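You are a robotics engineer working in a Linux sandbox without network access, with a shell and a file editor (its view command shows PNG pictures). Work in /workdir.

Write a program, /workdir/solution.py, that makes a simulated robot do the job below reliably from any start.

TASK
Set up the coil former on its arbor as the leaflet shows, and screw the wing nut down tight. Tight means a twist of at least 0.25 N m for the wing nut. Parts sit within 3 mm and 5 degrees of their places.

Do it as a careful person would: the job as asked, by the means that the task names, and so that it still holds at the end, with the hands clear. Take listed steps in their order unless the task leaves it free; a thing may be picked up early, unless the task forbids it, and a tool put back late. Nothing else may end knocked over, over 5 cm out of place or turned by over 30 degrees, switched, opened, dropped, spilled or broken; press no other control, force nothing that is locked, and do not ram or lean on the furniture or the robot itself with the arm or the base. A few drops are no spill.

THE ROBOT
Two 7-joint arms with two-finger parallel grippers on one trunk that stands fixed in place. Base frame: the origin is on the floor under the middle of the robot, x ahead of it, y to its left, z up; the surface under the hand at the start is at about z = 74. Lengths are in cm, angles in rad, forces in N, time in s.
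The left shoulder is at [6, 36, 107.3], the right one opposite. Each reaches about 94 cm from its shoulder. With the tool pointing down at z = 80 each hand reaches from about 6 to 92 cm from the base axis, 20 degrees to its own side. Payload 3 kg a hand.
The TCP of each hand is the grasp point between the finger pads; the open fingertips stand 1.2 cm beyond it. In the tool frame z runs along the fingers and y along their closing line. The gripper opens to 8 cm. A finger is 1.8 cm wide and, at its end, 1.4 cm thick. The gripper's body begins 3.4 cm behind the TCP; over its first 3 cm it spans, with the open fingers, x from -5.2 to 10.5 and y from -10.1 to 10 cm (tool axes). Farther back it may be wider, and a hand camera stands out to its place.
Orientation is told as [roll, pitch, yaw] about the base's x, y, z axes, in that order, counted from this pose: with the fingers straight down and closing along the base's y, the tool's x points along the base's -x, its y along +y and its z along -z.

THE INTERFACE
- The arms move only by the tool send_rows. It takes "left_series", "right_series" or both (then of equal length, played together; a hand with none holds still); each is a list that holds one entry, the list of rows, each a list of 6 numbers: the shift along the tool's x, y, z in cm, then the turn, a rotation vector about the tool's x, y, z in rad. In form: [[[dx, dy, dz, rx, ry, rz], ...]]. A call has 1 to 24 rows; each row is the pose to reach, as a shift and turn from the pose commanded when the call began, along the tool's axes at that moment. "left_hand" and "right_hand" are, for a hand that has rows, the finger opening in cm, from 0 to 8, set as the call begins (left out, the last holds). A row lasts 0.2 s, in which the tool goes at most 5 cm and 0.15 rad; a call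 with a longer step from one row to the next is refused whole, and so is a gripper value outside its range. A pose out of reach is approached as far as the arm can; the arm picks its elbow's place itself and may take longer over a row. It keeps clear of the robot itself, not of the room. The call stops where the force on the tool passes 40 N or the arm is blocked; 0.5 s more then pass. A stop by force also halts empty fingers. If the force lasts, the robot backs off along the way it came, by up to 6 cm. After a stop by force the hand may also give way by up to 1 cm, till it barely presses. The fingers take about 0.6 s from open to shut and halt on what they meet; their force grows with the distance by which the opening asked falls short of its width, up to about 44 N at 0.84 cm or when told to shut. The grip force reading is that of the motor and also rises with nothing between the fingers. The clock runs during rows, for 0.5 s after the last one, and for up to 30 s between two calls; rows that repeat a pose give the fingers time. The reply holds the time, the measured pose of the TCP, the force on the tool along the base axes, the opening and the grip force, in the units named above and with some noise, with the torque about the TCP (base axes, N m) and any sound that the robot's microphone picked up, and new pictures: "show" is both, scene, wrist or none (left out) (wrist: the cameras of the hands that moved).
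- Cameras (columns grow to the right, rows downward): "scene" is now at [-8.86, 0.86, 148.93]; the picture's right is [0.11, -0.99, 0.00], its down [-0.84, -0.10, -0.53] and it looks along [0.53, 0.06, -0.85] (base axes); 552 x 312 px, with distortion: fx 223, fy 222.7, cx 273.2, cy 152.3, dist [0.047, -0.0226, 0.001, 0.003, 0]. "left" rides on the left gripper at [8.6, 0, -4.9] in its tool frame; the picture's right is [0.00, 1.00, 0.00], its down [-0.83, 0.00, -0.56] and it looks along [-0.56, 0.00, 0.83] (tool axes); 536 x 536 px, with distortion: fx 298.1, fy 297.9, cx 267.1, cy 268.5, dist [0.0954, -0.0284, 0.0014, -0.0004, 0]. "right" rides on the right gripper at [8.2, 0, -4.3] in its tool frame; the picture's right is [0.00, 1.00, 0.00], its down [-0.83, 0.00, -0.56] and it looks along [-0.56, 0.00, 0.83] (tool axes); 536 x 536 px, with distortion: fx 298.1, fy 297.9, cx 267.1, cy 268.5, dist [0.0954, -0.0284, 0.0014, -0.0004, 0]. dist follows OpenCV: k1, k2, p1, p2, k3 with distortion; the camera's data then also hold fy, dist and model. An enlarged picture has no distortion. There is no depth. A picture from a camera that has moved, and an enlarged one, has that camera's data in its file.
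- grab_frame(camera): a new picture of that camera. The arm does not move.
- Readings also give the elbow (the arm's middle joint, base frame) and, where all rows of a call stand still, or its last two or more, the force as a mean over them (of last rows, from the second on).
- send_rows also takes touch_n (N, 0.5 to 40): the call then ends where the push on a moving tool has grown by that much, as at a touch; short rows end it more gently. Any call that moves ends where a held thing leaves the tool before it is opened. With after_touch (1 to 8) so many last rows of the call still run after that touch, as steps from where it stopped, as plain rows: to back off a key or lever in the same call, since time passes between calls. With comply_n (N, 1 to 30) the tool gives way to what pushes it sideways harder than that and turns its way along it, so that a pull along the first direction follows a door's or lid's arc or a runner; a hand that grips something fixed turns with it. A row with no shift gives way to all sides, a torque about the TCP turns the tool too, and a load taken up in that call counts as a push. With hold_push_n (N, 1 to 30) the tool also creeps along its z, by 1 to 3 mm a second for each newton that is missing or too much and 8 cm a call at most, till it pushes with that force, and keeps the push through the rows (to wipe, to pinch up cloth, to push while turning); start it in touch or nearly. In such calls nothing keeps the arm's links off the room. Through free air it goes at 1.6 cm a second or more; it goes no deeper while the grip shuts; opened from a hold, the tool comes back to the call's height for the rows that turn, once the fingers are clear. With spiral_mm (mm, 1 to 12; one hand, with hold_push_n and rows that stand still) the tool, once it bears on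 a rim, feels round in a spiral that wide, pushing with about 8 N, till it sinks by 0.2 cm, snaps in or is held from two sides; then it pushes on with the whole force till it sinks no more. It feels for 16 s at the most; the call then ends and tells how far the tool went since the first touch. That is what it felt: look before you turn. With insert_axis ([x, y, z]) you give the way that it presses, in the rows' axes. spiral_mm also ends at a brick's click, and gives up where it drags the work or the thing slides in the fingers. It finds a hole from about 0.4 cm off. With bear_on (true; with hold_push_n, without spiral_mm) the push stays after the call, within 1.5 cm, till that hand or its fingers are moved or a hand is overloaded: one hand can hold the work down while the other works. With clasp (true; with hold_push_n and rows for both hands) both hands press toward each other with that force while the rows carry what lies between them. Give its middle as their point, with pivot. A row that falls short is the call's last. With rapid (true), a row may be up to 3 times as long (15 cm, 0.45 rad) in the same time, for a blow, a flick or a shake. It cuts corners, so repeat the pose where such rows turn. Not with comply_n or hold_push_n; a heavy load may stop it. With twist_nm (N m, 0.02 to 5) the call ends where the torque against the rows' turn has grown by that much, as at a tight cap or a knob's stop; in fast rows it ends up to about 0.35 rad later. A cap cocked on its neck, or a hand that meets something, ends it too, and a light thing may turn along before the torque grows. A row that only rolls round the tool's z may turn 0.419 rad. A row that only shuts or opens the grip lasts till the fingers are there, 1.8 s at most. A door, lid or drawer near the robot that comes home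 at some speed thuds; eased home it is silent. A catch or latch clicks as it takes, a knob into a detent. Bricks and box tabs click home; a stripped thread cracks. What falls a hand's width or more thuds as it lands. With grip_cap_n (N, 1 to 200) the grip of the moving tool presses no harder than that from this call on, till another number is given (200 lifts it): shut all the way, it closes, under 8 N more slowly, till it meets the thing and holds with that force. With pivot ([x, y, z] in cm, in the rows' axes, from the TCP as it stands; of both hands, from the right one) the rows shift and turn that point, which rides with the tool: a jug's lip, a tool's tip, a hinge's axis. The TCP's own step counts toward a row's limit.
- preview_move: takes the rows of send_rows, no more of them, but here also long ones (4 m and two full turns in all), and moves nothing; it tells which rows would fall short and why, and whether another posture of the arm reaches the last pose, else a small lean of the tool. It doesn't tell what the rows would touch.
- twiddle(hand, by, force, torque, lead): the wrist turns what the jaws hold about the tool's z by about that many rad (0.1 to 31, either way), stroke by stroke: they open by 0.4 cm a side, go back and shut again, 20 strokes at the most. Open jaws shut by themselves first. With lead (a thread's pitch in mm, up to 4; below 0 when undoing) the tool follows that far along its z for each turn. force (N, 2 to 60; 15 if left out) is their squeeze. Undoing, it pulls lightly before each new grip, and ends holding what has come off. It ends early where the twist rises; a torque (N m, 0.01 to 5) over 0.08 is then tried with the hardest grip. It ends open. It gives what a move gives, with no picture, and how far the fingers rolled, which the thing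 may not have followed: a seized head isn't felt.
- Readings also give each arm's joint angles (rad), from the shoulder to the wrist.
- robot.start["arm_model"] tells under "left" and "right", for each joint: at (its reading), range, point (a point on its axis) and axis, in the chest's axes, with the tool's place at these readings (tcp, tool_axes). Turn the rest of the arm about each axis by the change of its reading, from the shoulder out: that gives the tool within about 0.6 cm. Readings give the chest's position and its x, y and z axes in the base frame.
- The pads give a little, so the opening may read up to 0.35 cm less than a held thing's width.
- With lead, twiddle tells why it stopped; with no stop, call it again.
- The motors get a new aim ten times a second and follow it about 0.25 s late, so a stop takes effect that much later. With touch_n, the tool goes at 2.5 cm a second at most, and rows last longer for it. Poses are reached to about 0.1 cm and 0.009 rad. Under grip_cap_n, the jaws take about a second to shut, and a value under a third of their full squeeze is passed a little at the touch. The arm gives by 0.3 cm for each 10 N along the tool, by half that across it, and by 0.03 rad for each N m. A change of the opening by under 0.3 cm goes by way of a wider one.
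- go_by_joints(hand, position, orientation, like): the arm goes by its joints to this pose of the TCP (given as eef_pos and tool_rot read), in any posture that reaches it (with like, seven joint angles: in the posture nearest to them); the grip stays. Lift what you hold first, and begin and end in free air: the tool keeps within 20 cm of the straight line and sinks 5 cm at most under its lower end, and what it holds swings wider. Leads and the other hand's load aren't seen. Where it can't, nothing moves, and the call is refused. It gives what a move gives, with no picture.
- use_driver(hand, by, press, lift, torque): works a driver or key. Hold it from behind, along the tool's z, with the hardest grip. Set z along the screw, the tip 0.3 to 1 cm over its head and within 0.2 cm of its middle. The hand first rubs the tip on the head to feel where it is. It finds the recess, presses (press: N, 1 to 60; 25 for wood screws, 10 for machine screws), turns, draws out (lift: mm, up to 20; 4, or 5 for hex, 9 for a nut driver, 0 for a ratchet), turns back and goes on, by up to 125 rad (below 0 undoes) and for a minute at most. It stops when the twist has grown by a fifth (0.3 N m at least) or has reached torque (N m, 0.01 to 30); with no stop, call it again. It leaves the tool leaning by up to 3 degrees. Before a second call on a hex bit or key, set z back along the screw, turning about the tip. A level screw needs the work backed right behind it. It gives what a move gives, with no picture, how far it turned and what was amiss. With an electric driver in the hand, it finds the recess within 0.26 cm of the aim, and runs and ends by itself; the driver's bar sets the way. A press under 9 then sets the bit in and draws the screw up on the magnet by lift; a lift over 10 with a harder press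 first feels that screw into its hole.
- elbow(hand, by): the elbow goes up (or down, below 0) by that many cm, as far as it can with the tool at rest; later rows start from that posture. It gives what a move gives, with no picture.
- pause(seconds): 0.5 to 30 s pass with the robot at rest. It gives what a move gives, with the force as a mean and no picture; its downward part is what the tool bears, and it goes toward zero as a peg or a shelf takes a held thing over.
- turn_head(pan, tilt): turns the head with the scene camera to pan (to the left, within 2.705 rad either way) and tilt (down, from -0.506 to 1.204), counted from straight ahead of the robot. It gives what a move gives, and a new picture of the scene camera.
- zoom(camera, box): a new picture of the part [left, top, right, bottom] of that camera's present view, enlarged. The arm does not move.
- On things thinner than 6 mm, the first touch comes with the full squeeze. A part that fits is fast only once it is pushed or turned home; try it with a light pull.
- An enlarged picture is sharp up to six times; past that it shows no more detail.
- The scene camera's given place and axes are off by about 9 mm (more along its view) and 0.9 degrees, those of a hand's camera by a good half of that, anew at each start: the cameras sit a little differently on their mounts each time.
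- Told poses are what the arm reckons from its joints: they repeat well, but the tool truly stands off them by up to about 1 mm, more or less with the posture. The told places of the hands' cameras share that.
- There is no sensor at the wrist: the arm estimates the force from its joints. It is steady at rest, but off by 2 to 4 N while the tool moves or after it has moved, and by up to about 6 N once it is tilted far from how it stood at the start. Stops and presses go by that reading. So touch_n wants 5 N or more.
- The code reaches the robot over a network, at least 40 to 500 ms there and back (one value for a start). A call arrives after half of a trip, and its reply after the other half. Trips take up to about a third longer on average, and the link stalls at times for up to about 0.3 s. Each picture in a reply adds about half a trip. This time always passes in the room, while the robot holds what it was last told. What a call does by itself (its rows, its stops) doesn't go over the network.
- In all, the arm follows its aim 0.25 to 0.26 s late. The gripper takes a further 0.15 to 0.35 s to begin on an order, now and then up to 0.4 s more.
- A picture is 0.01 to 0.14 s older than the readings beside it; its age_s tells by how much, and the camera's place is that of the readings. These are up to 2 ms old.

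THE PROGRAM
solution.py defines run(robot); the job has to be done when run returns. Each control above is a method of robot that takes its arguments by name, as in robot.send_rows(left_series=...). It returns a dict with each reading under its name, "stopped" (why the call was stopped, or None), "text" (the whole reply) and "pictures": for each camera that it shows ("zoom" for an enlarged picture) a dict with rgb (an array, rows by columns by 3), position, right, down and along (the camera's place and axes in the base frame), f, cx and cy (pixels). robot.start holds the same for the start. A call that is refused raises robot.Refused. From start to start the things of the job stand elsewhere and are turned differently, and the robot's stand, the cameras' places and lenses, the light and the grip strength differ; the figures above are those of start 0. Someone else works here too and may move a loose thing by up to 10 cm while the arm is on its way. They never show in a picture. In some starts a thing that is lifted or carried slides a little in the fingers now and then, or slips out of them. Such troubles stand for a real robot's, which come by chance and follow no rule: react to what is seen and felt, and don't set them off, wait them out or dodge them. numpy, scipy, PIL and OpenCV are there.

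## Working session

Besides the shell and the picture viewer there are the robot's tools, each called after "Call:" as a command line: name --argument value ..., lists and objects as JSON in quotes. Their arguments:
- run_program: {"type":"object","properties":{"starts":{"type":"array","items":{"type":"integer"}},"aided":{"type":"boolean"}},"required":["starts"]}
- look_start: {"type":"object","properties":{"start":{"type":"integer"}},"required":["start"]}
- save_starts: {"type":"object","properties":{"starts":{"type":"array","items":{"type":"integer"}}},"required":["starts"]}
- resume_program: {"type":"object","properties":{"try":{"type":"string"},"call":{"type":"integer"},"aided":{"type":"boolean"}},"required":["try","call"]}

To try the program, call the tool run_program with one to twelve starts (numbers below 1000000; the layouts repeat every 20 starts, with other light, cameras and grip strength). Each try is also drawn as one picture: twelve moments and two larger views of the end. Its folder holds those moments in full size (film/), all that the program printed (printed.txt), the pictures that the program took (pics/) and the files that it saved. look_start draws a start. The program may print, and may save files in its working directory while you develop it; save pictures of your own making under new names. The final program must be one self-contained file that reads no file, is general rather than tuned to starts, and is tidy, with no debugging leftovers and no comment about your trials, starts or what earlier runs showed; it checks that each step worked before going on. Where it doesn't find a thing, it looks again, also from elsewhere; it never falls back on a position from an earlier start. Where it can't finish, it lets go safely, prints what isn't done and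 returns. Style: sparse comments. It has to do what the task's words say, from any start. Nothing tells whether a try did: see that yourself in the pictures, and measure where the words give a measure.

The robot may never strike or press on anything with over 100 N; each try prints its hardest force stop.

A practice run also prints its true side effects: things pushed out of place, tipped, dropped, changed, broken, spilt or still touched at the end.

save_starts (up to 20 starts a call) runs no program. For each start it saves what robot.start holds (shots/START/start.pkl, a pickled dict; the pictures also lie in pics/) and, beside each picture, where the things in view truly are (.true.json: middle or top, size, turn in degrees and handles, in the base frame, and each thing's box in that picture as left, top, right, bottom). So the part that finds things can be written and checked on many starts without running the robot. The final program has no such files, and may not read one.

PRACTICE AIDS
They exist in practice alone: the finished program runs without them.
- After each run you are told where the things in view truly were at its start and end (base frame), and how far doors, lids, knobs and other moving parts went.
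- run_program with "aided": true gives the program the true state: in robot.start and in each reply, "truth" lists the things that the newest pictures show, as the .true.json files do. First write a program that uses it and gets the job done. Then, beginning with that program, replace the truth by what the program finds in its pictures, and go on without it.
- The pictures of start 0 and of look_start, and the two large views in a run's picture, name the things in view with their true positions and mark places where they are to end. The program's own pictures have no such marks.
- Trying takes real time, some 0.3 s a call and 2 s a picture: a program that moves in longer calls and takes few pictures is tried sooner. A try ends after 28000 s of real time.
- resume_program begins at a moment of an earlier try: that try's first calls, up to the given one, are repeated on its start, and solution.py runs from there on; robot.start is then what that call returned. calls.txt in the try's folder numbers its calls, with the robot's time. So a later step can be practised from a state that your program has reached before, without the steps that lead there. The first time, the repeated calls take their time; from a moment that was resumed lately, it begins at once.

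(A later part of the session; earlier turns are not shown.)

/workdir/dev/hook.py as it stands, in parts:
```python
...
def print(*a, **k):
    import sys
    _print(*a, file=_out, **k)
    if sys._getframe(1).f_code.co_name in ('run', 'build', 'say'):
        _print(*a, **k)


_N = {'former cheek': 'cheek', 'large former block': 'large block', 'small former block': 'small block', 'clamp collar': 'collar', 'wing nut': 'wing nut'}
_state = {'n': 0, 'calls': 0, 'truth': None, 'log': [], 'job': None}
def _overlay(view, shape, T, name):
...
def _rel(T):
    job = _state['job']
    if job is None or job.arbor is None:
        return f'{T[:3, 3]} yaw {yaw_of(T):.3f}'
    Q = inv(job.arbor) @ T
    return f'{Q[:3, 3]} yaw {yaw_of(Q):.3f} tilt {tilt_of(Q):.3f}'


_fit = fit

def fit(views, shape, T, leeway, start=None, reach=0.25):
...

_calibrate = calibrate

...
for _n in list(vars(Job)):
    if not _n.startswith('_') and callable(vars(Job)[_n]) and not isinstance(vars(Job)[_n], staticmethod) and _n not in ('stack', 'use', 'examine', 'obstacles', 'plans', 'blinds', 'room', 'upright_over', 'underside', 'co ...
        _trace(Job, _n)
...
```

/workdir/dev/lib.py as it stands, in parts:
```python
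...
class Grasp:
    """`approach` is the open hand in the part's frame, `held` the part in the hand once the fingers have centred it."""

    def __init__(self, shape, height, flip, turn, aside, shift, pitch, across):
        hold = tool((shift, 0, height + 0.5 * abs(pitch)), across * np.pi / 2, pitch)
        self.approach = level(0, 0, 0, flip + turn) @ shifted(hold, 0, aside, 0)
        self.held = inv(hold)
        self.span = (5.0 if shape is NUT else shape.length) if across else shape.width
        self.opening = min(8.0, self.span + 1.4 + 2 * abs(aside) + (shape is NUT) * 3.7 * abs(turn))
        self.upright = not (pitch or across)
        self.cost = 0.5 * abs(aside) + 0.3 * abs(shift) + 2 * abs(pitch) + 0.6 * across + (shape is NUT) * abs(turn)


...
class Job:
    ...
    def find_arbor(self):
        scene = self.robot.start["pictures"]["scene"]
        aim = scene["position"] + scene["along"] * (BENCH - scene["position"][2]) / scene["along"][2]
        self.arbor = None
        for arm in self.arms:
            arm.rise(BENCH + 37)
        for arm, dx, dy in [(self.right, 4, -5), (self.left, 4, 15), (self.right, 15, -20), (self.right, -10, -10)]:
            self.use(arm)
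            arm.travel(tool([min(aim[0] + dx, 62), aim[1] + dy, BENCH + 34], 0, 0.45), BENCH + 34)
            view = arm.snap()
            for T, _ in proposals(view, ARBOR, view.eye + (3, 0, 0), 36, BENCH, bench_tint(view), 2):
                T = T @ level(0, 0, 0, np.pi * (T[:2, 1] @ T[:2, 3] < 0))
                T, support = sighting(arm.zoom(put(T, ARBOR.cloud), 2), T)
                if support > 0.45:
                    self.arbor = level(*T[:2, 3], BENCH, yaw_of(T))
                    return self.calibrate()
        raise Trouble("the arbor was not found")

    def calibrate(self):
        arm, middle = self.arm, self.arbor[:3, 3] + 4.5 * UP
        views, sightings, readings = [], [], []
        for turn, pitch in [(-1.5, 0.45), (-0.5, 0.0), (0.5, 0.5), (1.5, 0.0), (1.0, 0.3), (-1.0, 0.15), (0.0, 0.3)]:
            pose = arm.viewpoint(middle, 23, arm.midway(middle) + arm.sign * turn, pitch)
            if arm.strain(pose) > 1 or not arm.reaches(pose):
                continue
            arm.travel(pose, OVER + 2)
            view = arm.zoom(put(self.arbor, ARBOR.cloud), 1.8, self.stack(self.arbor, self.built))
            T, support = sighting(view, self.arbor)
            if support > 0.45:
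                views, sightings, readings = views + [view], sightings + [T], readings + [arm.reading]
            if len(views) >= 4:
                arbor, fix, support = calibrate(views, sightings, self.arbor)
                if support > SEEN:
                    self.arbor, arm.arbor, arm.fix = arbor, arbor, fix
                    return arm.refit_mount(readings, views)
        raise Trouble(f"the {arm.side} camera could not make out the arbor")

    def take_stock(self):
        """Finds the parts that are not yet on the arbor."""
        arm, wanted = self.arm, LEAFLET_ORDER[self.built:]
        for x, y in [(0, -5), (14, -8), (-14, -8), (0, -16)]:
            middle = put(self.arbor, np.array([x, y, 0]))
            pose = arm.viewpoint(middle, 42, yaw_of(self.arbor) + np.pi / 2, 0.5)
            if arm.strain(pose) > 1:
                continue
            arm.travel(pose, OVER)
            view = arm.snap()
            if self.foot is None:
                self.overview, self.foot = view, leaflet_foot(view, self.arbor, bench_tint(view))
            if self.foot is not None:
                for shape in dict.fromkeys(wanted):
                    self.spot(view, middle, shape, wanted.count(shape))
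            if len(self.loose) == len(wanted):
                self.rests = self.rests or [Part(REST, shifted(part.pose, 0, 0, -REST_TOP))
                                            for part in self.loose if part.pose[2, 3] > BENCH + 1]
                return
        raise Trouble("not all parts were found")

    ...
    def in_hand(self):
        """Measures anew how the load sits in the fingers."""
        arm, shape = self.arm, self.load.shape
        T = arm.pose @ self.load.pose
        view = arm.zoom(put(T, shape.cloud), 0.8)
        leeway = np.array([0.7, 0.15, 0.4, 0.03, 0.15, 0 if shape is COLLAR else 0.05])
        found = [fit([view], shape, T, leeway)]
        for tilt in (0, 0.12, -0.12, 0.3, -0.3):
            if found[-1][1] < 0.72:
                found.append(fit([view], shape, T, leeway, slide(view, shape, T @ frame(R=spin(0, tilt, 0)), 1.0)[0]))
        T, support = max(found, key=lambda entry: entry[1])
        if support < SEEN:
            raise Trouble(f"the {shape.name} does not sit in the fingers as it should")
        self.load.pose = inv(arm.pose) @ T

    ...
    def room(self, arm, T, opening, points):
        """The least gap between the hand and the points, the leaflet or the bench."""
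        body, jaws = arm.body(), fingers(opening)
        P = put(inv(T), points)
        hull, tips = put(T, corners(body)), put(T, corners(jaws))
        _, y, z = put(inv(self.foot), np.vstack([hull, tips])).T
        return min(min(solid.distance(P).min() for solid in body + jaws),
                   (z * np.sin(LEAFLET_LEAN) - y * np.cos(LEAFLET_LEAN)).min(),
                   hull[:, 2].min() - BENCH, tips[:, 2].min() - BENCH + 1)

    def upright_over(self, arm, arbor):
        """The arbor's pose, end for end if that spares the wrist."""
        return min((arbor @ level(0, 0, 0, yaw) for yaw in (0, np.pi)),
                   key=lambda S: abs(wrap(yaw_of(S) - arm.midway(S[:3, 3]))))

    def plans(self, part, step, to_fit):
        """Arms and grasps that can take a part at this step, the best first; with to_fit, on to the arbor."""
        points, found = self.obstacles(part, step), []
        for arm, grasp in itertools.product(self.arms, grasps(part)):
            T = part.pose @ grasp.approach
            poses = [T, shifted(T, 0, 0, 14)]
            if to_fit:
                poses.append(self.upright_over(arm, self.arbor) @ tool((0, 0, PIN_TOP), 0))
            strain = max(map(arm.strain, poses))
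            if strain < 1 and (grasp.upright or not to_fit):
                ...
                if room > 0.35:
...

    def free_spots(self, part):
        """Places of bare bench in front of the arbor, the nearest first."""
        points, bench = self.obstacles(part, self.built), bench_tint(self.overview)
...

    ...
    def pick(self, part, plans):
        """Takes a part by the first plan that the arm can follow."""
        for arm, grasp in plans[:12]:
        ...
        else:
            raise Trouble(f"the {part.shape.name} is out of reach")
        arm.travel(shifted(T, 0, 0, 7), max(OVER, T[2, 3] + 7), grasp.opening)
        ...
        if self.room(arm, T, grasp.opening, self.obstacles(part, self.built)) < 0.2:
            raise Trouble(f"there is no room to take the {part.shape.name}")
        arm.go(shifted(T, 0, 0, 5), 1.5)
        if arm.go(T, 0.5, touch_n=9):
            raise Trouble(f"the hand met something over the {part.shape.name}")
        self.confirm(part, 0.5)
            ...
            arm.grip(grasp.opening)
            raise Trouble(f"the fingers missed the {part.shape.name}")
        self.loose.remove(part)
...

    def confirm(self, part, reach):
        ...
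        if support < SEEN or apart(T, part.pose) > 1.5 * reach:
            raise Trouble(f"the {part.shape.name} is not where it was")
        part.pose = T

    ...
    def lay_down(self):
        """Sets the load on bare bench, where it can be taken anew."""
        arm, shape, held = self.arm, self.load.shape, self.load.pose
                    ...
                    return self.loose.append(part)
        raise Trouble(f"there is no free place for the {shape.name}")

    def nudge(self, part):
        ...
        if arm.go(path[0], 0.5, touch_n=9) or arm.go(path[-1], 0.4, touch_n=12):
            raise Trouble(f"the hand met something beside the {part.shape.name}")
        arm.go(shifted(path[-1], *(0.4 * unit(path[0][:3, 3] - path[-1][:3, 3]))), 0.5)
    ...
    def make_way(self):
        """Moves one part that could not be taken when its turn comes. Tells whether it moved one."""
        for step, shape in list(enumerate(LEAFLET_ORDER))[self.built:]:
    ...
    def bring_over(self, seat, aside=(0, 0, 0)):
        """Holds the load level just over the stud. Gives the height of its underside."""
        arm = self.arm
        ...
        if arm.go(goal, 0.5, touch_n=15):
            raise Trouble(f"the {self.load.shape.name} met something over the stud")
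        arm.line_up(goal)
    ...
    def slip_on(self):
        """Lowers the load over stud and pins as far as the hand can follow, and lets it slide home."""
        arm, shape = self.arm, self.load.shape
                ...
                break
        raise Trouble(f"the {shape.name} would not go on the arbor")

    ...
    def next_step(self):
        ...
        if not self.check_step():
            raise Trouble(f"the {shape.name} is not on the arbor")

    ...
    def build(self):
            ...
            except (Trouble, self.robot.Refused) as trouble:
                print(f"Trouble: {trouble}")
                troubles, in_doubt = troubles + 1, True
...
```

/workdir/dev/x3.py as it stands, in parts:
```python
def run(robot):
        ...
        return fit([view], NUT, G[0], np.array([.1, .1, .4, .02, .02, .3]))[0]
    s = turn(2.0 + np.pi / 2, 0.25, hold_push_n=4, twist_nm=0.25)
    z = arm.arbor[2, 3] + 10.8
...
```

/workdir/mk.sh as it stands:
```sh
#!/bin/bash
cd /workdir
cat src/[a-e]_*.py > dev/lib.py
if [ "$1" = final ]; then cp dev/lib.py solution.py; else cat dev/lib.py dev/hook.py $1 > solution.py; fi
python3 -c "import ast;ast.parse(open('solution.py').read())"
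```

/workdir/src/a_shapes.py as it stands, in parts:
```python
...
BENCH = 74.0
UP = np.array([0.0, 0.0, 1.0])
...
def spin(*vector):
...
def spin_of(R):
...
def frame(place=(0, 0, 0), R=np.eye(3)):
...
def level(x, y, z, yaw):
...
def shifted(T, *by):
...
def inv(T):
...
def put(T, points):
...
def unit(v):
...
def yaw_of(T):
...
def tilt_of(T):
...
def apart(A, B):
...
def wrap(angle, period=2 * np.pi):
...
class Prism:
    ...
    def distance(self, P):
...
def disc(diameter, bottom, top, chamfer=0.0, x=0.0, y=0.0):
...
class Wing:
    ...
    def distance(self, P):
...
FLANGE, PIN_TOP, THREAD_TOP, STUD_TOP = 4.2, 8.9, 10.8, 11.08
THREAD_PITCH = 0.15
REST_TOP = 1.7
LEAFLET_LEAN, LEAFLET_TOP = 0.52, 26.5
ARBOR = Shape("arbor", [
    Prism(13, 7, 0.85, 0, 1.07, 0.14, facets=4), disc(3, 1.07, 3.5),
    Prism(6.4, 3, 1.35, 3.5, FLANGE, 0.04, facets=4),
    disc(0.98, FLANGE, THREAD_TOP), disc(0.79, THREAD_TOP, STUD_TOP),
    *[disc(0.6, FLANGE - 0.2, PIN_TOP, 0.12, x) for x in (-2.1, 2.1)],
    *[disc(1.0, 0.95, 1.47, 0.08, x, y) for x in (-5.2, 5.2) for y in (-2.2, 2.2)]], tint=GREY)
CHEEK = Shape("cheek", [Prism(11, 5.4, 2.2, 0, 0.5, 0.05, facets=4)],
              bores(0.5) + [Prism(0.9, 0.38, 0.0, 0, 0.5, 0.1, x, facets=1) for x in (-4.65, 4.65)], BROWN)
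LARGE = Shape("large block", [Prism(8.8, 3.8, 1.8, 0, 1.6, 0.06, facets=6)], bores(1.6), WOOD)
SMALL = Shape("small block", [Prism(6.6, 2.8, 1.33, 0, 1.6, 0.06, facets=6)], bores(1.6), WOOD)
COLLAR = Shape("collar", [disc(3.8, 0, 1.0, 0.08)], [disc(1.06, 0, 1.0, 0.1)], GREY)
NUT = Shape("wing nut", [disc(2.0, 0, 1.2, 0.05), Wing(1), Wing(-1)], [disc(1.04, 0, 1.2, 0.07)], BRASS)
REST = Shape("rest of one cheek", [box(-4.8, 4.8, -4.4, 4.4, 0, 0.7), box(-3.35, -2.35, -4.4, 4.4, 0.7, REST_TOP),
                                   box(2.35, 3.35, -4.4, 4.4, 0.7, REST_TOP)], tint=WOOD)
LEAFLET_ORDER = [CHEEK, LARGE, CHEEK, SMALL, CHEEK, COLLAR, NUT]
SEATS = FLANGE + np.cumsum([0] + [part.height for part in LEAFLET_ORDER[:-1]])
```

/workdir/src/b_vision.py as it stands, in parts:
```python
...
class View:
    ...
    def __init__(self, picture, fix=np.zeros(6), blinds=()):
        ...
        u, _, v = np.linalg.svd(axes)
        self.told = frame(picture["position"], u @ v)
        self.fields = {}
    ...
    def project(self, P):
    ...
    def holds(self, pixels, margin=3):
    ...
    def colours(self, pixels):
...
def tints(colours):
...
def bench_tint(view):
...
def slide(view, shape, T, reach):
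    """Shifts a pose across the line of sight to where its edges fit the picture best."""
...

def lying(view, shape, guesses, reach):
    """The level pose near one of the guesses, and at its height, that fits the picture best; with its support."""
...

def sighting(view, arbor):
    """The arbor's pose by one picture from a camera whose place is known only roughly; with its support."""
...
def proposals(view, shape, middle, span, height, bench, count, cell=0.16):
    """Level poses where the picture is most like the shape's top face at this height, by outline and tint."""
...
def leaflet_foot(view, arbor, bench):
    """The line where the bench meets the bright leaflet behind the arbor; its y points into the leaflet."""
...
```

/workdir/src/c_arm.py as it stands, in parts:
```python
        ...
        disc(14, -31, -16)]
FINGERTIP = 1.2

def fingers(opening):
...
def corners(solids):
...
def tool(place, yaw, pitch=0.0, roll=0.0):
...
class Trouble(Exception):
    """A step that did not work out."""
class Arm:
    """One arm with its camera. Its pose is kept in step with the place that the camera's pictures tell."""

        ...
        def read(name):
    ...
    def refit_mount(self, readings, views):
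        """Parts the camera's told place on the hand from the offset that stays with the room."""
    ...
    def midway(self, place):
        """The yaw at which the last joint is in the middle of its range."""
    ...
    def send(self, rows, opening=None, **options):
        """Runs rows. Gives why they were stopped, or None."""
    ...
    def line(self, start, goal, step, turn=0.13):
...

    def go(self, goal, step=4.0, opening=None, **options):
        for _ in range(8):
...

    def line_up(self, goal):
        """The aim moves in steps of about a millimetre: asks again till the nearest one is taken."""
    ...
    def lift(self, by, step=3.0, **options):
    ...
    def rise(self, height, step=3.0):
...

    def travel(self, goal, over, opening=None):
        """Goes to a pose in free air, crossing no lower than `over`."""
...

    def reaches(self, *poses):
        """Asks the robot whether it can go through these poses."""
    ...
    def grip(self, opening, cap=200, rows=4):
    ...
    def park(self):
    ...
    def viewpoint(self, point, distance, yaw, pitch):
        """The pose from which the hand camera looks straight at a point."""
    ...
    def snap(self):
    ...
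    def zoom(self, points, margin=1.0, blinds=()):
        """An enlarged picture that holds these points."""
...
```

View /workdir/pics/t.png

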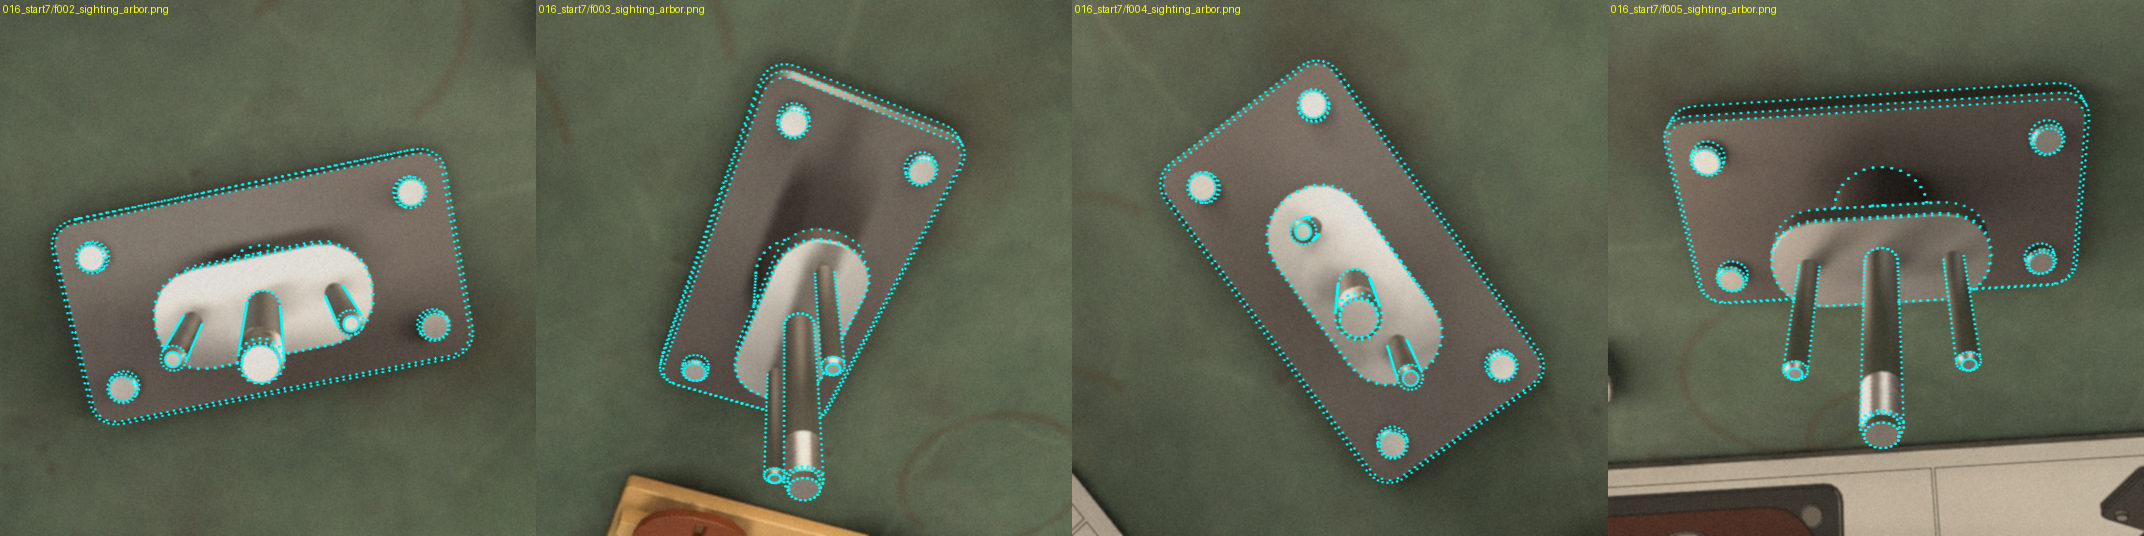

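```bash
cd /workdir && python3 - <<'EOF'
p='src/b_vision.py'
s=open(p).read()
a=s.index("def lying("); b=s.index("def sighting")
s=s[:a]+'''def best_fit(view, shape, guesses, reach, leeway):
    """The pose that fits the picture best, from the guesses slid at their heights; with its support."""
    def onto_level(guess):
        T, score = slide(view, shape, guess, reach)
        ray = T[:3, 3] - view.eye
        return shifted(T, *(ray * (guess[2, 3] - T[2, 3]) / ray[2])), score

    ranked = sorted(map(onto_level, guesses), key=lambda found: -found[1])
    leeway = np.array(leeway) * (1, 1, 1, 1, 1, shape is not COLLAR)
    return max((fit([view], shape, T, leeway) for T, _ in ranked[:4]), key=lambda found: found[1])


'''+s[b:]
open(p,'w').write(s)

p='src/c_arm.py'
s=open(p).read()
a=s.index("    def go(self"); b=s.index("    def line_up")
s=s[:a]+'''    def follow(self, poses, opening=None, **options):
        for k in range(0, len(poses), 22):
            rows = self.rows(poses[k:k + 22])
            stopped = self.send(rows + rows[-1:], opening, **options)
            if stopped:
                return stopped

    def go(self, goal, step=4.0, opening=None, **options):
        return self.follow(self.line(self.pose, goal, step), opening, **options)

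    def twist(self, angle, step, pitch=0.0, **options):
        """Turns clockwise as seen from above, sinking as a thread of that pitch would."""
        angles = np.linspace(0, angle, min(24, int(abs(angle) / step) + 1) + 1)[1:]
        return self.send([[0.0, 0.0, float(pitch * a / (2 * np.pi)), 0.0, 0.0, float(a)] for a in angles], **options)

'''+s[b:]
a=s.index("    def travel(self"); b=s.index("    def reaches")
s=s[:a]+'''    def arrive(self, goal, stopped):
        miss = inv(goal) @ self.pose
        if stopped or np.linalg.norm(miss[:3, 3]) > 1.0 or np.linalg.norm(spin_of(miss[:3, :3])) > 0.08:
            raise Trouble(f"the {self.side} hand did not get to its place ({stopped or 'out of reach'})")

    def travel(self, goal, over, opening=None):
        """Goes to a pose in free air, crossing no lower than `over`."""
        above = shifted(goal, 0, 0, max(0.0, over - goal[2, 3]))
        stopped = self.rise(over) or self.go(above, opening=opening)
        if not stopped and above[2, 3] > goal[2, 3] + 0.1:
            stopped = self.go(goal, 2.5)
        self.arrive(goal, stopped)

'''+s[b:]
open(p,'w').write(s)
EOF
cat > src/d_job.py <<'EOF'
# ---------------------------------------------------------------- the job

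OVER = BENCH + 15.5
SEEN = 0.45
TIGHT = 0.45

# How far a fit may stray along and about a part's axes.
LYING, TUMBLED = (1, 1, 0, 0, 0, 0.3), (1, 1, 1, 0.3, 0.3, 0.3)
IN_HAND, ON_STUD = (0.7, 0.15, 0.4, 0.03, 0.15, 0.05), (0.1, 0.1, 0.4, 0.04, 0.04, 0.2)


class Part:
    def __init__(self, shape, pose, leeway=LYING):
        self.shape, self.pose, self.leeway = shape, pose, leeway

    @property
    def points(self):
        return put(self.pose, self.shape.cloud)

    def gap(self, points):
        return self.shape.distance(put(inv(self.pose), points)).min(initial=9)


class Grasp:
    """`approach` is the open hand in the part's frame, `held` the part in the hand once the fingers have centred it."""

    def __init__(self, shape, height, flip, turn, aside, shift, pitch, across):
        hold = tool((shift, 0, height + 0.5 * abs(pitch)), across * np.pi / 2, pitch)
        self.approach = level(0, 0, 0, flip + turn) @ shifted(hold, 0, aside, 0)
        self.held = inv(hold)
        self.span = (5.0 if shape is NUT else shape.length) if across else shape.width
        self.opening = min(8.0, self.span + 1.4 + 2 * abs(aside) + (shape is NUT) * 3.7 * abs(turn))
        self.upright = not (pitch or across)
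        self.cost = (0.5 * abs(aside) + 0.3 * abs(shift) + 2 * abs(pitch) + 0.6 * across
                     + (shape is NUT) * abs(turn) + (shape is CHEEK) * 2 * (height - 0.8))


def grasps(shape):
    heights = {CHEEK: (0.8, 1.3), LARGE: (1.8,), SMALL: (1.6,)}.get(shape, (1.35,))
    turns = {COLLAR: np.arange(0, 3, np.pi / 12), NUT: (0, 0.4, -0.4, 0.8, -0.8)}.get(shape, (0,))
    shifts = {CHEEK: (0, 1, -1), LARGE: (0, 1, -1, 2, -2), SMALL: (0, 1, -1)}.get(shape, (0,))
    asides = {CHEEK: (0, 0.6, -0.6), LARGE: (0, 1.2, -1.2)}.get(shape, (0, 1.6, -1.6))
    for height, flip, pitch in itertools.product(heights, (0, np.pi), (0, 0.22, -0.22, 0.42, -0.42)):
        for turn, aside, shift in itertools.product(turns, asides, shifts):
            if not (shape is NUT and turn and aside):
                yield Grasp(shape, height, flip, turn, aside, shift, pitch, False)
        if shape in (SMALL, NUT):
            yield Grasp(shape, height, flip, 0, 0, 0, pitch, True)


class Job:
    def __init__(self, robot):
        self.robot = robot
        self.left, self.right = self.arms = Arm(robot, "left"), Arm(robot, "right")
        self.arm = self.right
        self.arbor = self.foot = self.overview = self.load = None
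        self.loose, self.rests = [], []
        self.built = 0

    def use(self, arm):
        for other in self.arms:
            if other is not arm:
                other.park()
        self.arm = arm
        if self.arbor is not None:
            if arm.arbor is None:
                self.calibrate()
            self.arbor = arm.arbor

    def stack(self, count):
        return [(shape, shifted(self.arbor, 0, 0, seat)) for shape, seat in zip(LEAFLET_ORDER[:count], SEATS)]

    def height(self, T):
        return T[2, 3] - self.arbor[2, 3]

    # finding things

    def find_arbor(self):
        scene = self.robot.start["pictures"]["scene"]
        aim = scene["position"] + scene["along"] * (BENCH - scene["position"][2]) / scene["along"][2]
        for arm in self.arms:
            arm.rise(BENCH + 37)
        for arm, dx, dy in [(self.right, 4, -5), (self.left, 4, 15), (self.right, 15, -20), (self.right, -10, -10)]:
            self.use(arm)
            arm.travel(tool([min(aim[0] + dx, 62), aim[1] + dy, BENCH + 34], 0, 0.45), BENCH + 34)
            view = arm.snap()
            for T, _ in proposals(view, ARBOR, view.eye + (3, 0, 0), 36, BENCH, bench_tint(view), 2):
                T = T @ level(0, 0, 0, np.pi * (T[:2, 1] @ T[:2, 3] < 0))
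                T, support = sighting(arm.zoom(put(T, ARBOR.cloud), 2), T)
                if support > SEEN:
                    self.arbor = level(*T[:2, 3], BENCH, yaw_of(T))
                    return self.use(arm)
        raise Trouble("the arbor was not found")

    def calibrate(self):
        arm, middle = self.arm, self.arbor[:3, 3] + 4.5 * UP
        views, sightings, readings = [], [], []
        for turn, pitch in [(-1.5, 0.45), (-0.5, 0.0), (0.5, 0.5), (1.5, 0.0), (1.0, 0.3), (-1.0, 0.15), (0.0, 0.3)]:
            pose = arm.viewpoint(middle, 23, arm.midway(middle) + arm.sign * turn, pitch)
            if arm.strain(pose) > 1 or not arm.reaches(pose):
                continue
            arm.travel(pose, OVER + 2)
            view = arm.zoom(put(self.arbor, ARBOR.cloud), 1.8, self.stack(self.built))
            T, support = sighting(view, self.arbor)
            if support > SEEN:
                views, sightings, readings = views + [view], sightings + [T], readings + [arm.reading]
            if len(views) >= 4:
                arbor, fix, support = calibrate(views, sightings, self.arbor)
                if support > SEEN:
                    arm.arbor, arm.fix = arbor, fix
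                    return arm.refit_mount(readings, views)
        raise Trouble(f"the {arm.side} camera could not make out the arbor")

    def missing(self):
        wanted = LEAFLET_ORDER[self.built:]
        return [shape for shape in dict.fromkeys(wanted) if len(self.lying(shape)) < wanted.count(shape)]

    def lying(self, shape):
        return [part for part in self.loose if part.shape is shape]

    def take_stock(self):
        """Finds the parts that are not yet on the arbor."""
        for x, y in [(0, -5), (14, -8), (-14, -8), (0, -16)]:
            middle = put(self.arbor, np.array([x, y, 0]))
            pose = self.arm.viewpoint(middle, 42, yaw_of(self.arbor) + np.pi / 2, 0.5)
            if self.missing() and self.arm.strain(pose) < 1:
                self.arm.travel(pose, OVER)
                view = self.arm.snap()
                if self.foot is None:
                    self.overview, self.foot = view, leaflet_foot(view, self.arbor, bench_tint(view))
                for shape in self.missing() if self.foot is not None else ():
                    self.spot(view, middle, shape)
        self.rests = self.rests or [Part(REST, shifted(part.pose, 0, 0, -REST_TOP))
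                                    for part in self.lying(CHEEK) if self.height(part.pose) > 1]

    def spot(self, view, middle, shape):
        height = middle[2] + REST_TOP * (shape is CHEEK)
        for T, _ in proposals(view, shape, middle, 34, height, bench_tint(view), LEAFLET_ORDER.count(shape) + 3):
            taken = [self.arbor] + [part.pose for part in self.loose]
            if shape in self.missing() and put(inv(self.foot), T[:3, 3])[1] < -1 and all(apart(T, S) > 2.5 for S in taken):
                close = self.close_up(Part(shape, T), 1.5)
                guesses = [T @ level(0, 0, 0, yaw) for yaw in (np.arange(0, np.pi, np.pi / 16) if shape is NUT else [0])]
                if shape is CHEEK:
                    ray = T[:3, 3] - view.eye
                    guesses.append(shifted(T, *(-REST_TOP * ray / ray[2])))
                T, support = best_fit(close, shape, guesses, 1.0, LYING)
                if support > SEEN:
                    self.loose.append(Part(shape, T))

    def close_up(self, part, margin):
        return self.arm.zoom(part.points, margin, [(ARBOR, self.arbor), *self.stack(self.built)])

    def confirm(self, part, reach):
        T, support = best_fit(self.close_up(part, reach + 0.5), part.shape, [part.pose], reach, part.leeway)
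        if support < SEEN or apart(T, part.pose) > 1.5 * reach:
            raise Trouble(f"the {part.shape.name} is not where it was")
        part.pose = T

    def in_hand(self):
        """Measures anew how the load sits in the fingers."""
        shape, T = self.load.shape, self.arm.pose @ self.load.pose
        view = self.arm.zoom(put(T, shape.cloud), 0.8)
        found = [best_fit(view, shape, [T], 0.1, IN_HAND)]
        if found[0][1] < 0.72:
            guesses = [T @ frame(R=spin(0, tilt, 0)) for tilt in np.arange(-0.4, 0.41, 0.1)]
            found.append(best_fit(view, shape, guesses, 1.2, IN_HAND))
        T, support = max(found, key=lambda entry: entry[1])
        if support < SEEN:
            raise Trouble(f"the {shape.name} does not sit in the fingers as it should")
        self.load.pose = inv(self.arm.pose) @ T

    def on_stud(self, heights, yaws):
        """Looks, from where the hand is, for the part of this step on the stud. Gives its pose or None."""
        shape = LEAFLET_ORDER[self.built]
        guesses = [self.arbor @ level(0, 0, z, yaw) for z in heights for yaw in (yaws if shape is not COLLAR else [0])]
        view = self.arm.zoom(np.vstack([put(T, shape.cloud) for T in guesses]), 1.0, [(ARBOR, self.arbor)])
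        T, support = best_fit(view, shape, guesses, 0.1, ON_STUD)
        return T if support > SEEN else None

    # planning

    def obstacles(self, part, step):
        """Points of everything but this part, as things will stand at this step."""
        things = [Part(*entry) for entry in [(ARBOR, self.arbor), *self.stack(step)]] + self.rests
        things += [other for other in self.loose if other is not part and other.shape in LEAFLET_ORDER[step:]]
        return np.vstack([thing.points for thing in things])

    def before_leaflet(self, points):
        _, y, z = put(inv(self.foot), points).T
        return (z * np.sin(LEAFLET_LEAN) - y * np.cos(LEAFLET_LEAN)).min()

    def room(self, arm, T, opening, points):
        """The least gap between the hand and the points, the leaflet or the bench."""
        body, jaws = arm.body(), fingers(opening)
        hull, tips = put(T, corners(body)), put(T, corners(jaws))
        lowest = tips[:, 2].min()
        P = put(inv(T), points[(points[:, 2] > lowest - 0.08) & (np.linalg.norm(points - T[:3, 3], axis=1) < 19)])
        return min(*[solid.distance(P).min(initial=9) for solid in body + jaws], self.before_leaflet(hull),
                   self.before_leaflet(tips), hull[:, 2].min() - BENCH, 1 + 5 * (lowest - self.arbor[2, 3]))

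    def seat(self, arm):
        """The arbor's pose, end for end if that spares the wrist."""
        return min((self.arbor @ level(0, 0, 0, yaw) for yaw in (0, np.pi)),
                   key=lambda S: abs(wrap(yaw_of(S) - arm.midway(S[:3, 3]))))

    def plans(self, part, step, to_fit):
        """Arms and grasps that can take a part at this step, the best first; with to_fit, on to the arbor."""
        points, found = self.obstacles(part, step), []
        for arm, grasp in itertools.product(self.arms, grasps(part.shape)):
            if to_fit and not grasp.upright:
                continue
            T = part.pose @ grasp.approach
            poses = [T, shifted(T, 0, 0, 14)] + [self.seat(arm) @ tool((0, 0, PIN_TOP), 0)] * to_fit
            strain = max(map(arm.strain, poses))
            room = self.room(arm, T, grasp.opening, points) if strain < 1 else 0
            if room > 0.35:
                cost = grasp.cost + 2 * max(0, 1 - room) + max(strain, 4 * strain - 2.55) + 0.5 * (arm is self.left)
                found.append((cost, arm, grasp))
        return [entry[1:] for entry in sorted(found, key=lambda entry: entry[0])]

    def free_spots(self, part):
        """Places of bare bench in front of the arbor, the nearest first."""
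        points, bench = self.obstacles(part, self.built), bench_tint(self.overview)
        around = corners([disc(d, 0, 0) for d in np.arange(2, part.shape.length + 5, 2)])
        spots = [self.arbor @ level(x, y, 0, 0) for x in range(-24, 25, 3) for y in range(-6, -25, -3)]
        for spot in sorted(spots, key=lambda spot: apart(spot, part.pose)):
            pixels = self.overview.project(put(spot, around))
            bare = np.linalg.norm(tints(self.overview.colours(pixels[None])[0]) - bench, axis=1) < 0.15
            gap = np.linalg.norm(points[:, :2] - spot[:2, 3], axis=1).min() - part.shape.length / 2
            if gap > 3.5 and apart(spot, self.arbor) > 12 and (bare & self.overview.holds(pixels)).mean() > 0.95:
                yield spot

    def shoves(self, part):
        """Ways to slide a part into the open with one finger of the open hand, the best first."""
        points, found = self.obstacles(part, self.built), []
        for angle, length in itertools.product(yaw_of(self.arbor) + np.arange(12) * np.pi / 6, (2.5, 4, 6)):
            heading = np.array([np.cos(angle), np.sin(angle), 0])
            end = Part(part.shape, shifted(part.pose, *(length * heading)))
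            out, gap = apart(end.pose, self.arbor), min(end.gap(points), self.before_leaflet(end.points))
            if gap < 0.3 or out > max(15, apart(part.pose, self.arbor)):
                continue
            middle = part.points.mean(axis=0)
            behind = middle + heading * (((part.points - middle) @ heading).min() - 1.9)
            for arm, quarter, finger, pitch in itertools.product(self.arms, range(4), (4.7, -4.7), (0, 0.35, -0.35)):
                T = tool([*behind[:2], self.arbor[2, 3] + 1.4 + 0.5 * abs(pitch)], angle + quarter * np.pi / 2, pitch)
                start = T @ frame((0, finger, 0))
                gain = min(out, 13) + min(gap, 3) - abs(pitch) - (arm is not self.arm)
                found.append((gain, arm, [shifted(start, *(k * heading)) for k in np.linspace(0, length + 1, 3)]))
        for _, arm, path in sorted(found, key=lambda entry: -entry[0]):
            if (arm.strain(path[0]) < 0.95 and self.room(arm, path[0], 8, np.vstack([points, part.points])) > 0.35
                    and all(self.room(arm, T, 8, points) > 0.35 for T in path[1:])):
                yield arm, path

    # handling

    def pick(self, part, plans):
        """Takes a part by the first plan that the arm can follow."""
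        for arm, grasp in plans[:12]:
            self.use(arm)
            T = part.pose @ grasp.approach
            if arm.reaches(shifted(T, 0, 0, 14), T):
                break
        else:
            raise Trouble(f"the {part.shape.name} is out of reach")
        arm.travel(shifted(T, 0, 0, 7), OVER, grasp.opening)
        self.confirm(part, 1.0)
        T = part.pose @ grasp.approach
        if self.room(arm, T, grasp.opening, self.obstacles(part, self.built)) < 0.15:
            raise Trouble(f"there is no room to take the {part.shape.name}")
        arm.go(shifted(T, 0, 0, 5), 1.5)
        if arm.go(T, 0.5, touch_n=9) and arm.pose[2, 3] > T[2, 3] + 0.3:
            raise Trouble(f"the hand met something over the {part.shape.name}")
        self.confirm(part, 0.5)
        if abs(arm.grip(0) - grasp.span + 0.1) > 0.4:
            arm.grip(grasp.opening)
            raise Trouble(f"the fingers missed the {part.shape.name}")
        self.loose.remove(part)
        self.load = Part(part.shape, grasp.held)

    def carry(self, goal):
        """Takes the load to a pose, no higher above the bench than the things on the way ask for."""
        arm, shape = self.arm, self.load.shape
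        points = self.obstacles(None, self.built)

        def lowest(T):
            near = apart(T, self.arbor) < 7 + shape.length / 2 and apart(goal, self.arbor) < 3
            for z in np.arange(goal[2, 3] if near else BENCH + 4.8, OVER, 1.0):
                S = shifted(T, 0, 0, z - T[2, 3])
                load = Part(shape, S @ self.load.pose)
                if load.gap(points) > 0.9 and (near or self.room(arm, S, arm.opening, points) > 1.5):
                    return z
            return OVER

        way = [arm.pose, *arm.line(arm.pose, goal, 3.0)]
        heights = np.maximum([lowest(T) for T in way], np.r_[arm.pose[2, 3], np.zeros(len(way) - 2), goal[2, 3]])
        heights = np.minimum(np.maximum.accumulate(heights), np.maximum.accumulate(heights[::-1])[::-1])
        marks = [arm.pose]
        for k, z in enumerate(np.maximum(heights[:-1], heights[1:])):
            marks += [shifted(T, 0, 0, z - T[2, 3]) for T in way[k:k + 2]]
        legs = [(a, b) for a, b in zip(marks, marks[1:] + [goal]) if np.abs(a - b).max() > 1e-6]
        arm.arrive(goal, arm.follow([T for a, b in legs for T in arm.line(a, b, 3.1, 0.14)]))
        if arm.opening < 1:
            raise Trouble(f"the {shape.name} slipped out of the fingers")

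    def release(self):
        self.arm.grip(min(8.0, self.arm.opening + 1.2))
        self.load = None
        self.arm.rise(OVER, 2.0)

    def lay_down(self):
        """Sets the load on bare bench, where it can be taken anew."""
        arm, shape, held = self.arm, self.load.shape, self.load.pose
        for spot in self.free_spots(Part(shape, arm.pose @ held)):
            parts = [Part(shape, spot @ level(0, 0, 0, yaw)) for yaw in np.arange(4) * np.pi / 2]
            for part in sorted(parts, key=lambda part: arm.strain(part.pose @ inv(held))):
                T = part.pose @ inv(held)
                if (arm.strain(T) < 0.9 and self.room(arm, T, 8, self.obstacles(part, self.built)) > 0.6
                        and self.plans(part, LEAFLET_ORDER.index(shape, self.built), True)):
                    self.carry(shifted(T, 0, 0, 2.5))
                    arm.go(shifted(T, 0, 0, -0.1), 0.3, touch_n=7)
                    self.release()
                    return self.loose.append(part)
        raise Trouble(f"there is no free place for the {shape.name}")

    def nudge(self, part):
        """Slides a part that cannot be grasped. Tells whether there was a way to."""
        for arm, path in itertools.islice(self.shoves(part), 12):
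            self.use(arm)
            if arm.reaches(shifted(path[0], 0, 0, 14), *path):
                arm.travel(shifted(path[0], 0, 0, 11), OVER, 8)
                if arm.go(path[0], 0.5, touch_n=9) or arm.go(path[-1], 0.4, touch_n=12):
                    raise Trouble(f"the hand met something beside the {part.shape.name}")
                arm.go(shifted(path[-1], *(0.4 * unit(path[0][:3, 3] - path[-1][:3, 3]))), 0.5)
                self.loose.remove(part)
                self.take_stock()
                return True
        return False

    def make_way(self):
        """Moves one part that could not be taken when its turn comes. Tells whether it moved one."""
        for step, shape in list(enumerate(LEAFLET_ORDER))[self.built:]:
            parts = self.lying(shape)
            if (shape is CHEEK and step > self.built) or any(self.plans(part, step, True) for part in parts):
                continue
            for part in parts:
                plans = self.plans(part, self.built, False)
                if plans:
                    self.pick(part, plans)
                    self.lay_down()
                if plans or self.nudge(part):
                    return True
        return False

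    # building

    def bring_over(self, seat, aside=(0, 0, 0)):
        """Holds the load level just over the stud."""
        self.carry(shifted(seat, 0, 0, STUD_TOP + 1.2) @ inv(self.load.pose))
        self.in_hand()
        goal = seat @ level(*aside[:2], STUD_TOP + 0.6, aside[2]) @ inv(self.load.pose)
        if self.arm.go(goal, 0.5, touch_n=15):
            raise Trouble(f"the {self.load.shape.name} met something over the stud")
        self.arm.line_up(goal)

    def slip_on(self):
        """Lowers the load over stud and pins as far as the hand can follow, and lets it slide home."""
        arm, shape = self.arm, self.load.shape
        for aside in [(0, 0, 0), (0, 0, 0), (0.15, 0, 0), (-0.15, 0, 0), (0, 0.15, 0.03), (0, -0.15, -0.03)]:
            self.bring_over(self.seat(arm), aside)
            start = self.height(arm.pose @ self.load.pose)
            end = max(SEATS[self.built] + 0.05, start - self.height(arm.pose) + STUD_TOP - PALM_GAP)
            arm.lift(end - start, 0.3, touch_n=18)
            if self.height(arm.pose @ self.load.pose) < max(end + 0.35, PIN_TOP - 1.0):
                return self.release()
        raise Trouble(f"the {shape.name} would not go on the arbor")

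    def check_step(self):
        """Counts the step as done if its part is seen in its seat. Tells whether the part is on the stud at all."""
        shape, seat, any_yaw = LEAFLET_ORDER[self.built], SEATS[self.built], np.arange(0, np.pi, np.pi / 26)
        self.arm.travel(self.seat(self.arm) @ tool((0, 0, OVER - BENCH), 0), OVER, 8)
        searches = [([seat], [0]), (np.arange(seat, STUD_TOP + 0.3, 0.25), [0]), ([PIN_TOP], any_yaw)]
        for heights, yaws in searches if shape is not NUT else [([seat, seat + 0.5, THREAD_TOP], any_yaw)]:
            T = self.on_stud(heights, yaws)
            if T is not None:
                if shape is not NUT and abs(self.height(T) - seat) < 0.28 and tilt_of(T) < 0.07:
                    self.built += 1
                else:
                    self.loose.append(Part(shape, T, ON_STUD))
                return True
        return False

    def start_nut(self):
        """Sets the nut on the stud and gives it its first turn under a light push."""
        arm, middle = self.arm, self.arm.midway(self.arbor[:3, 3])
        for aside in [(0, 0, 0), (0, 0, 0), (0.15, 0, 0), (-0.15, 0, 0), (0, 0.15, 0), (0, -0.15, 0)]:
            self.bring_over(level(*self.arbor[:3, 3], middle + 2.0), aside)
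            arm.lift(THREAD_TOP - 0.3 - self.height(arm.pose @ self.load.pose), 0.15, touch_n=9)
            if self.height(arm.pose @ self.load.pose) < STUD_TOP - 0.05:
                arm.twist(2.0 + np.pi / 2, 0.25, hold_push_n=4, twist_nm=0.3)
                self.load = None
                return THREAD_TOP
        raise Trouble("the wing nut would not go on the stud")

    def screw_down(self, height):
        """Turns the nut by half turns, gripping it anew where it is seen, till it bears on the collar."""
        arm, middle, seat = self.arm, self.arm.midway(self.arbor[:3, 3]), SEATS[-1]
        stopped = None
        for _ in range(24):
            arm.grip(6.5)
            nut = self.on_stud([height], np.arange(0, np.pi, np.pi / 26))
            if nut is None:
                raise Trouble("the wing nut is not on the stud")
            height, yaw = self.height(nut), middle + 1 + wrap(yaw_of(nut) - middle - 1, np.pi)
            arm.twist(arm.angles(arm.pose)[0] - yaw, 0.3)
            arm.line_up(tool([*nut[:2, 3], self.arbor[2, 3] + max(height, seat) + 1.5], yaw))
            free = arm.torque[2]
            if abs(arm.grip(0) - NUT.width) > 0.4:
                arm.grip(6.5)
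                raise Trouble("the fingers missed the wing nut")
            if stopped and height < seat + 0.25 and self.tighten(free):
                return
            if stopped and height > seat + 0.4:
                arm.twist(-min(1.0, middle + 2.6 - yaw), 0.15, THREAD_PITCH)
            push = {"hold_push_n": 4} if height > THREAD_TOP - 0.05 else {"pitch": THREAD_PITCH}
            stopped = arm.twist(arm.angles(arm.pose)[0] - middle + np.pi / 2, 0.25 if height > seat + 0.25 else 0.13,
                                twist_nm=0.3, **push)
        raise Trouble("the wing nut does not run down")

    def tighten(self, free):
        """Turns on in small steps. Tells whether the twist that goes when the fingers let go was enough."""
        arm = self.arm
        for _ in range(30):
            arm.twist(0.02, 0.008)
            twist = arm.torque[2]
            if twist - free > TIGHT + 0.1:
                arm.grip(6.5)
                if twist - arm.torque[2] > TIGHT:
                    print(f"The wing nut is tight: {twist - arm.torque[2]:.2f} N m.")
                    return True
                free = arm.torque[2]
                arm.grip(0)
        return False

    def next_step(self):
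        shape = LEAFLET_ORDER[self.built]
        choices = [(part, self.plans(part, self.built, True)) for part in self.lying(shape)]
        if not choices:
            raise Trouble(f"no {shape.name} was found")
        part, plans = min(choices, key=lambda entry: (not entry[1], apart(entry[0].pose, self.arbor)))
        if shape is NUT and part.leeway is ON_STUD:
            self.arm.travel(self.seat(self.arm) @ tool((0, 0, self.height(part.pose) + 1.5), 0), OVER, 6.5)
            self.screw_down(self.height(part.pose))
        else:
            self.pick(part, plans)
            if shape is not NUT:
                self.slip_on()
                if not self.check_step():
                    raise Trouble(f"the {shape.name} is not on the arbor")
                return
            self.screw_down(self.start_nut())
        self.built += 1

    def get_bearings(self):
        """Empties the hand and finds out how things stand."""
        if self.load is not None and self.arm.grip(0) > 1.0:
            self.lay_down()
        self.load, self.loose = None, []
        self.arm.rise(OVER, 2.0)
        if self.arbor is None:
            self.find_arbor()
        if self.foot is None:
            self.use(self.left)
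            self.use(self.right)
        else:
            self.check_step()
        self.take_stock()

    def build(self):
        troubles, in_doubt = 0, True
        while self.built < len(LEAFLET_ORDER) and troubles < 10:
            try:
                if in_doubt:
                    self.get_bearings()
                    in_doubt = False
                if not self.make_way():
                    self.next_step()
            except (Trouble, self.robot.Refused) as trouble:
                print(f"Trouble: {trouble}")
                troubles, in_doubt = troubles + 1, True
        self.arm.park()


def run(robot):
    Job(robot).build()
EOF
sed -i 's/^FINGERTIP = 1.2/FINGERTIP, PALM_GAP = 1.2, 3.15/' src/c_arm.py
python3 - <<'EOF'
p='/workdir/dev/hook.py'
s=open(p).read()
import re
s=s.replace("('stack', 'use', 'examine', 'obstacles', 'plans', 'blinds', 'room', 'upright_over', 'underside', 'confirm', 'spot')","('stack', 'use', 'height', 'obstacles', 'plans', 'missing', 'lying', 'room', 'seat', 'close_up', 'confirm', 'spot', 'before_leaflet', 'on_stud', 'in_hand', 'shoves', 'free_spots', 'make_way', 'next_step', 'release')")
a=s.index("_fit = fit"); b=s.index("_calibrate = calibrate")
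body=s[a:b]
new='''def _note(view, shape, T, S, support):
    _state['n'] += 1
    import sys
    who = sys._getframe(2)
    while who.f_code.co_name in ('<genexpr>', '<listcomp>', '<lambda>'):
        who = who.f_back
    name = f"f{_state['n']:03d}_{who.f_code.co_name}_{shape.name.split()[0]}"
    _overlay(view, shape, S, name)
    tr = ''
    near = [t for t in (_state['truth'] or []) if _N.get(t['name']) == shape.name]
    if near:
        c = put(S, np.array([0, 0, 1.2 if shape is NUT else shape.height / 2]))
        t = min(near, key=lambda t: np.linalg.norm(c - t['centre']))
        tr = f" err {np.round(c - t['centre'], 2)} yaw {np.degrees(wrap(yaw_of(S) - np.radians(t['yaw']), np.pi)):.1f} tt {t['tilt']}"
    d = inv(T) @ S
    print(f"    {name} sup {support:.2f} {_rel(S)} moved {np.round(d[:3, 3], 2)}{tr}")
    _state['log'].append(dict(name=name, picture=view.picture, pose=view.pose, blinds=[(b.name, B, getattr(b.solids[0], 'middle', None)) for b, B in view.blinds], shape=shape.name, T=T, S=S, support=support, truth=near))


_best_fit, _sighting = best_fit, sighting


def best_fit(view, shape, guesses, *a):
    S, support = _best_fit(view, shape, guesses, *a)
    _note(view, shape, guesses[len(guesses) // 2], S, support)
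    return S, support


def sighting(view, T):
    S, support = _sighting(view, T)
    _note(view, ARBOR, T, S, support)
    return S, support


'''
s=s[:a]+new+s[b:]
s=s.replace("f'{Q[:3, 3]} yaw {yaw_of(Q):.3f} tilt {tilt_of(Q):.3f}'","f'{np.round(Q[:3, 3], 2)} yaw {yaw_of(Q):.3f} tilt {tilt_of(Q):.2f}'")
s=s.replace("in ('run', 'build', 'say')","in ('run', 'build', 'say', 'tighten')")
open(p,'w').write(s)
EOF
./mk.sh && python3 dev/t_plan.py 0 1 6 9 16 19
```

```text
0 7 2.3s ['large block:l c0.0 room4.0', 'collar:MOVE r c0.8 room0.7']
1 7 0.9s ['cheek:l c0.0 room1.2', 'cheek:l c0.3 room0.4']
6 7 1.0s ['large block:r c0.6 room0.6', 'small block:r c1.1 room0.8', 'cheek:l c1.0 room0.5']
9 7 1.1s ['large block:r c0.9 room0.5', 'collar:l c0.0 room1.7', 'wing nut:NUDGE']
16 7 1.1s ['small block:NUDGE']
19 7 1.2s ['collar:r c0.8 room1.4', 'wing nut:MOVE r c0.6 room1.5']
```

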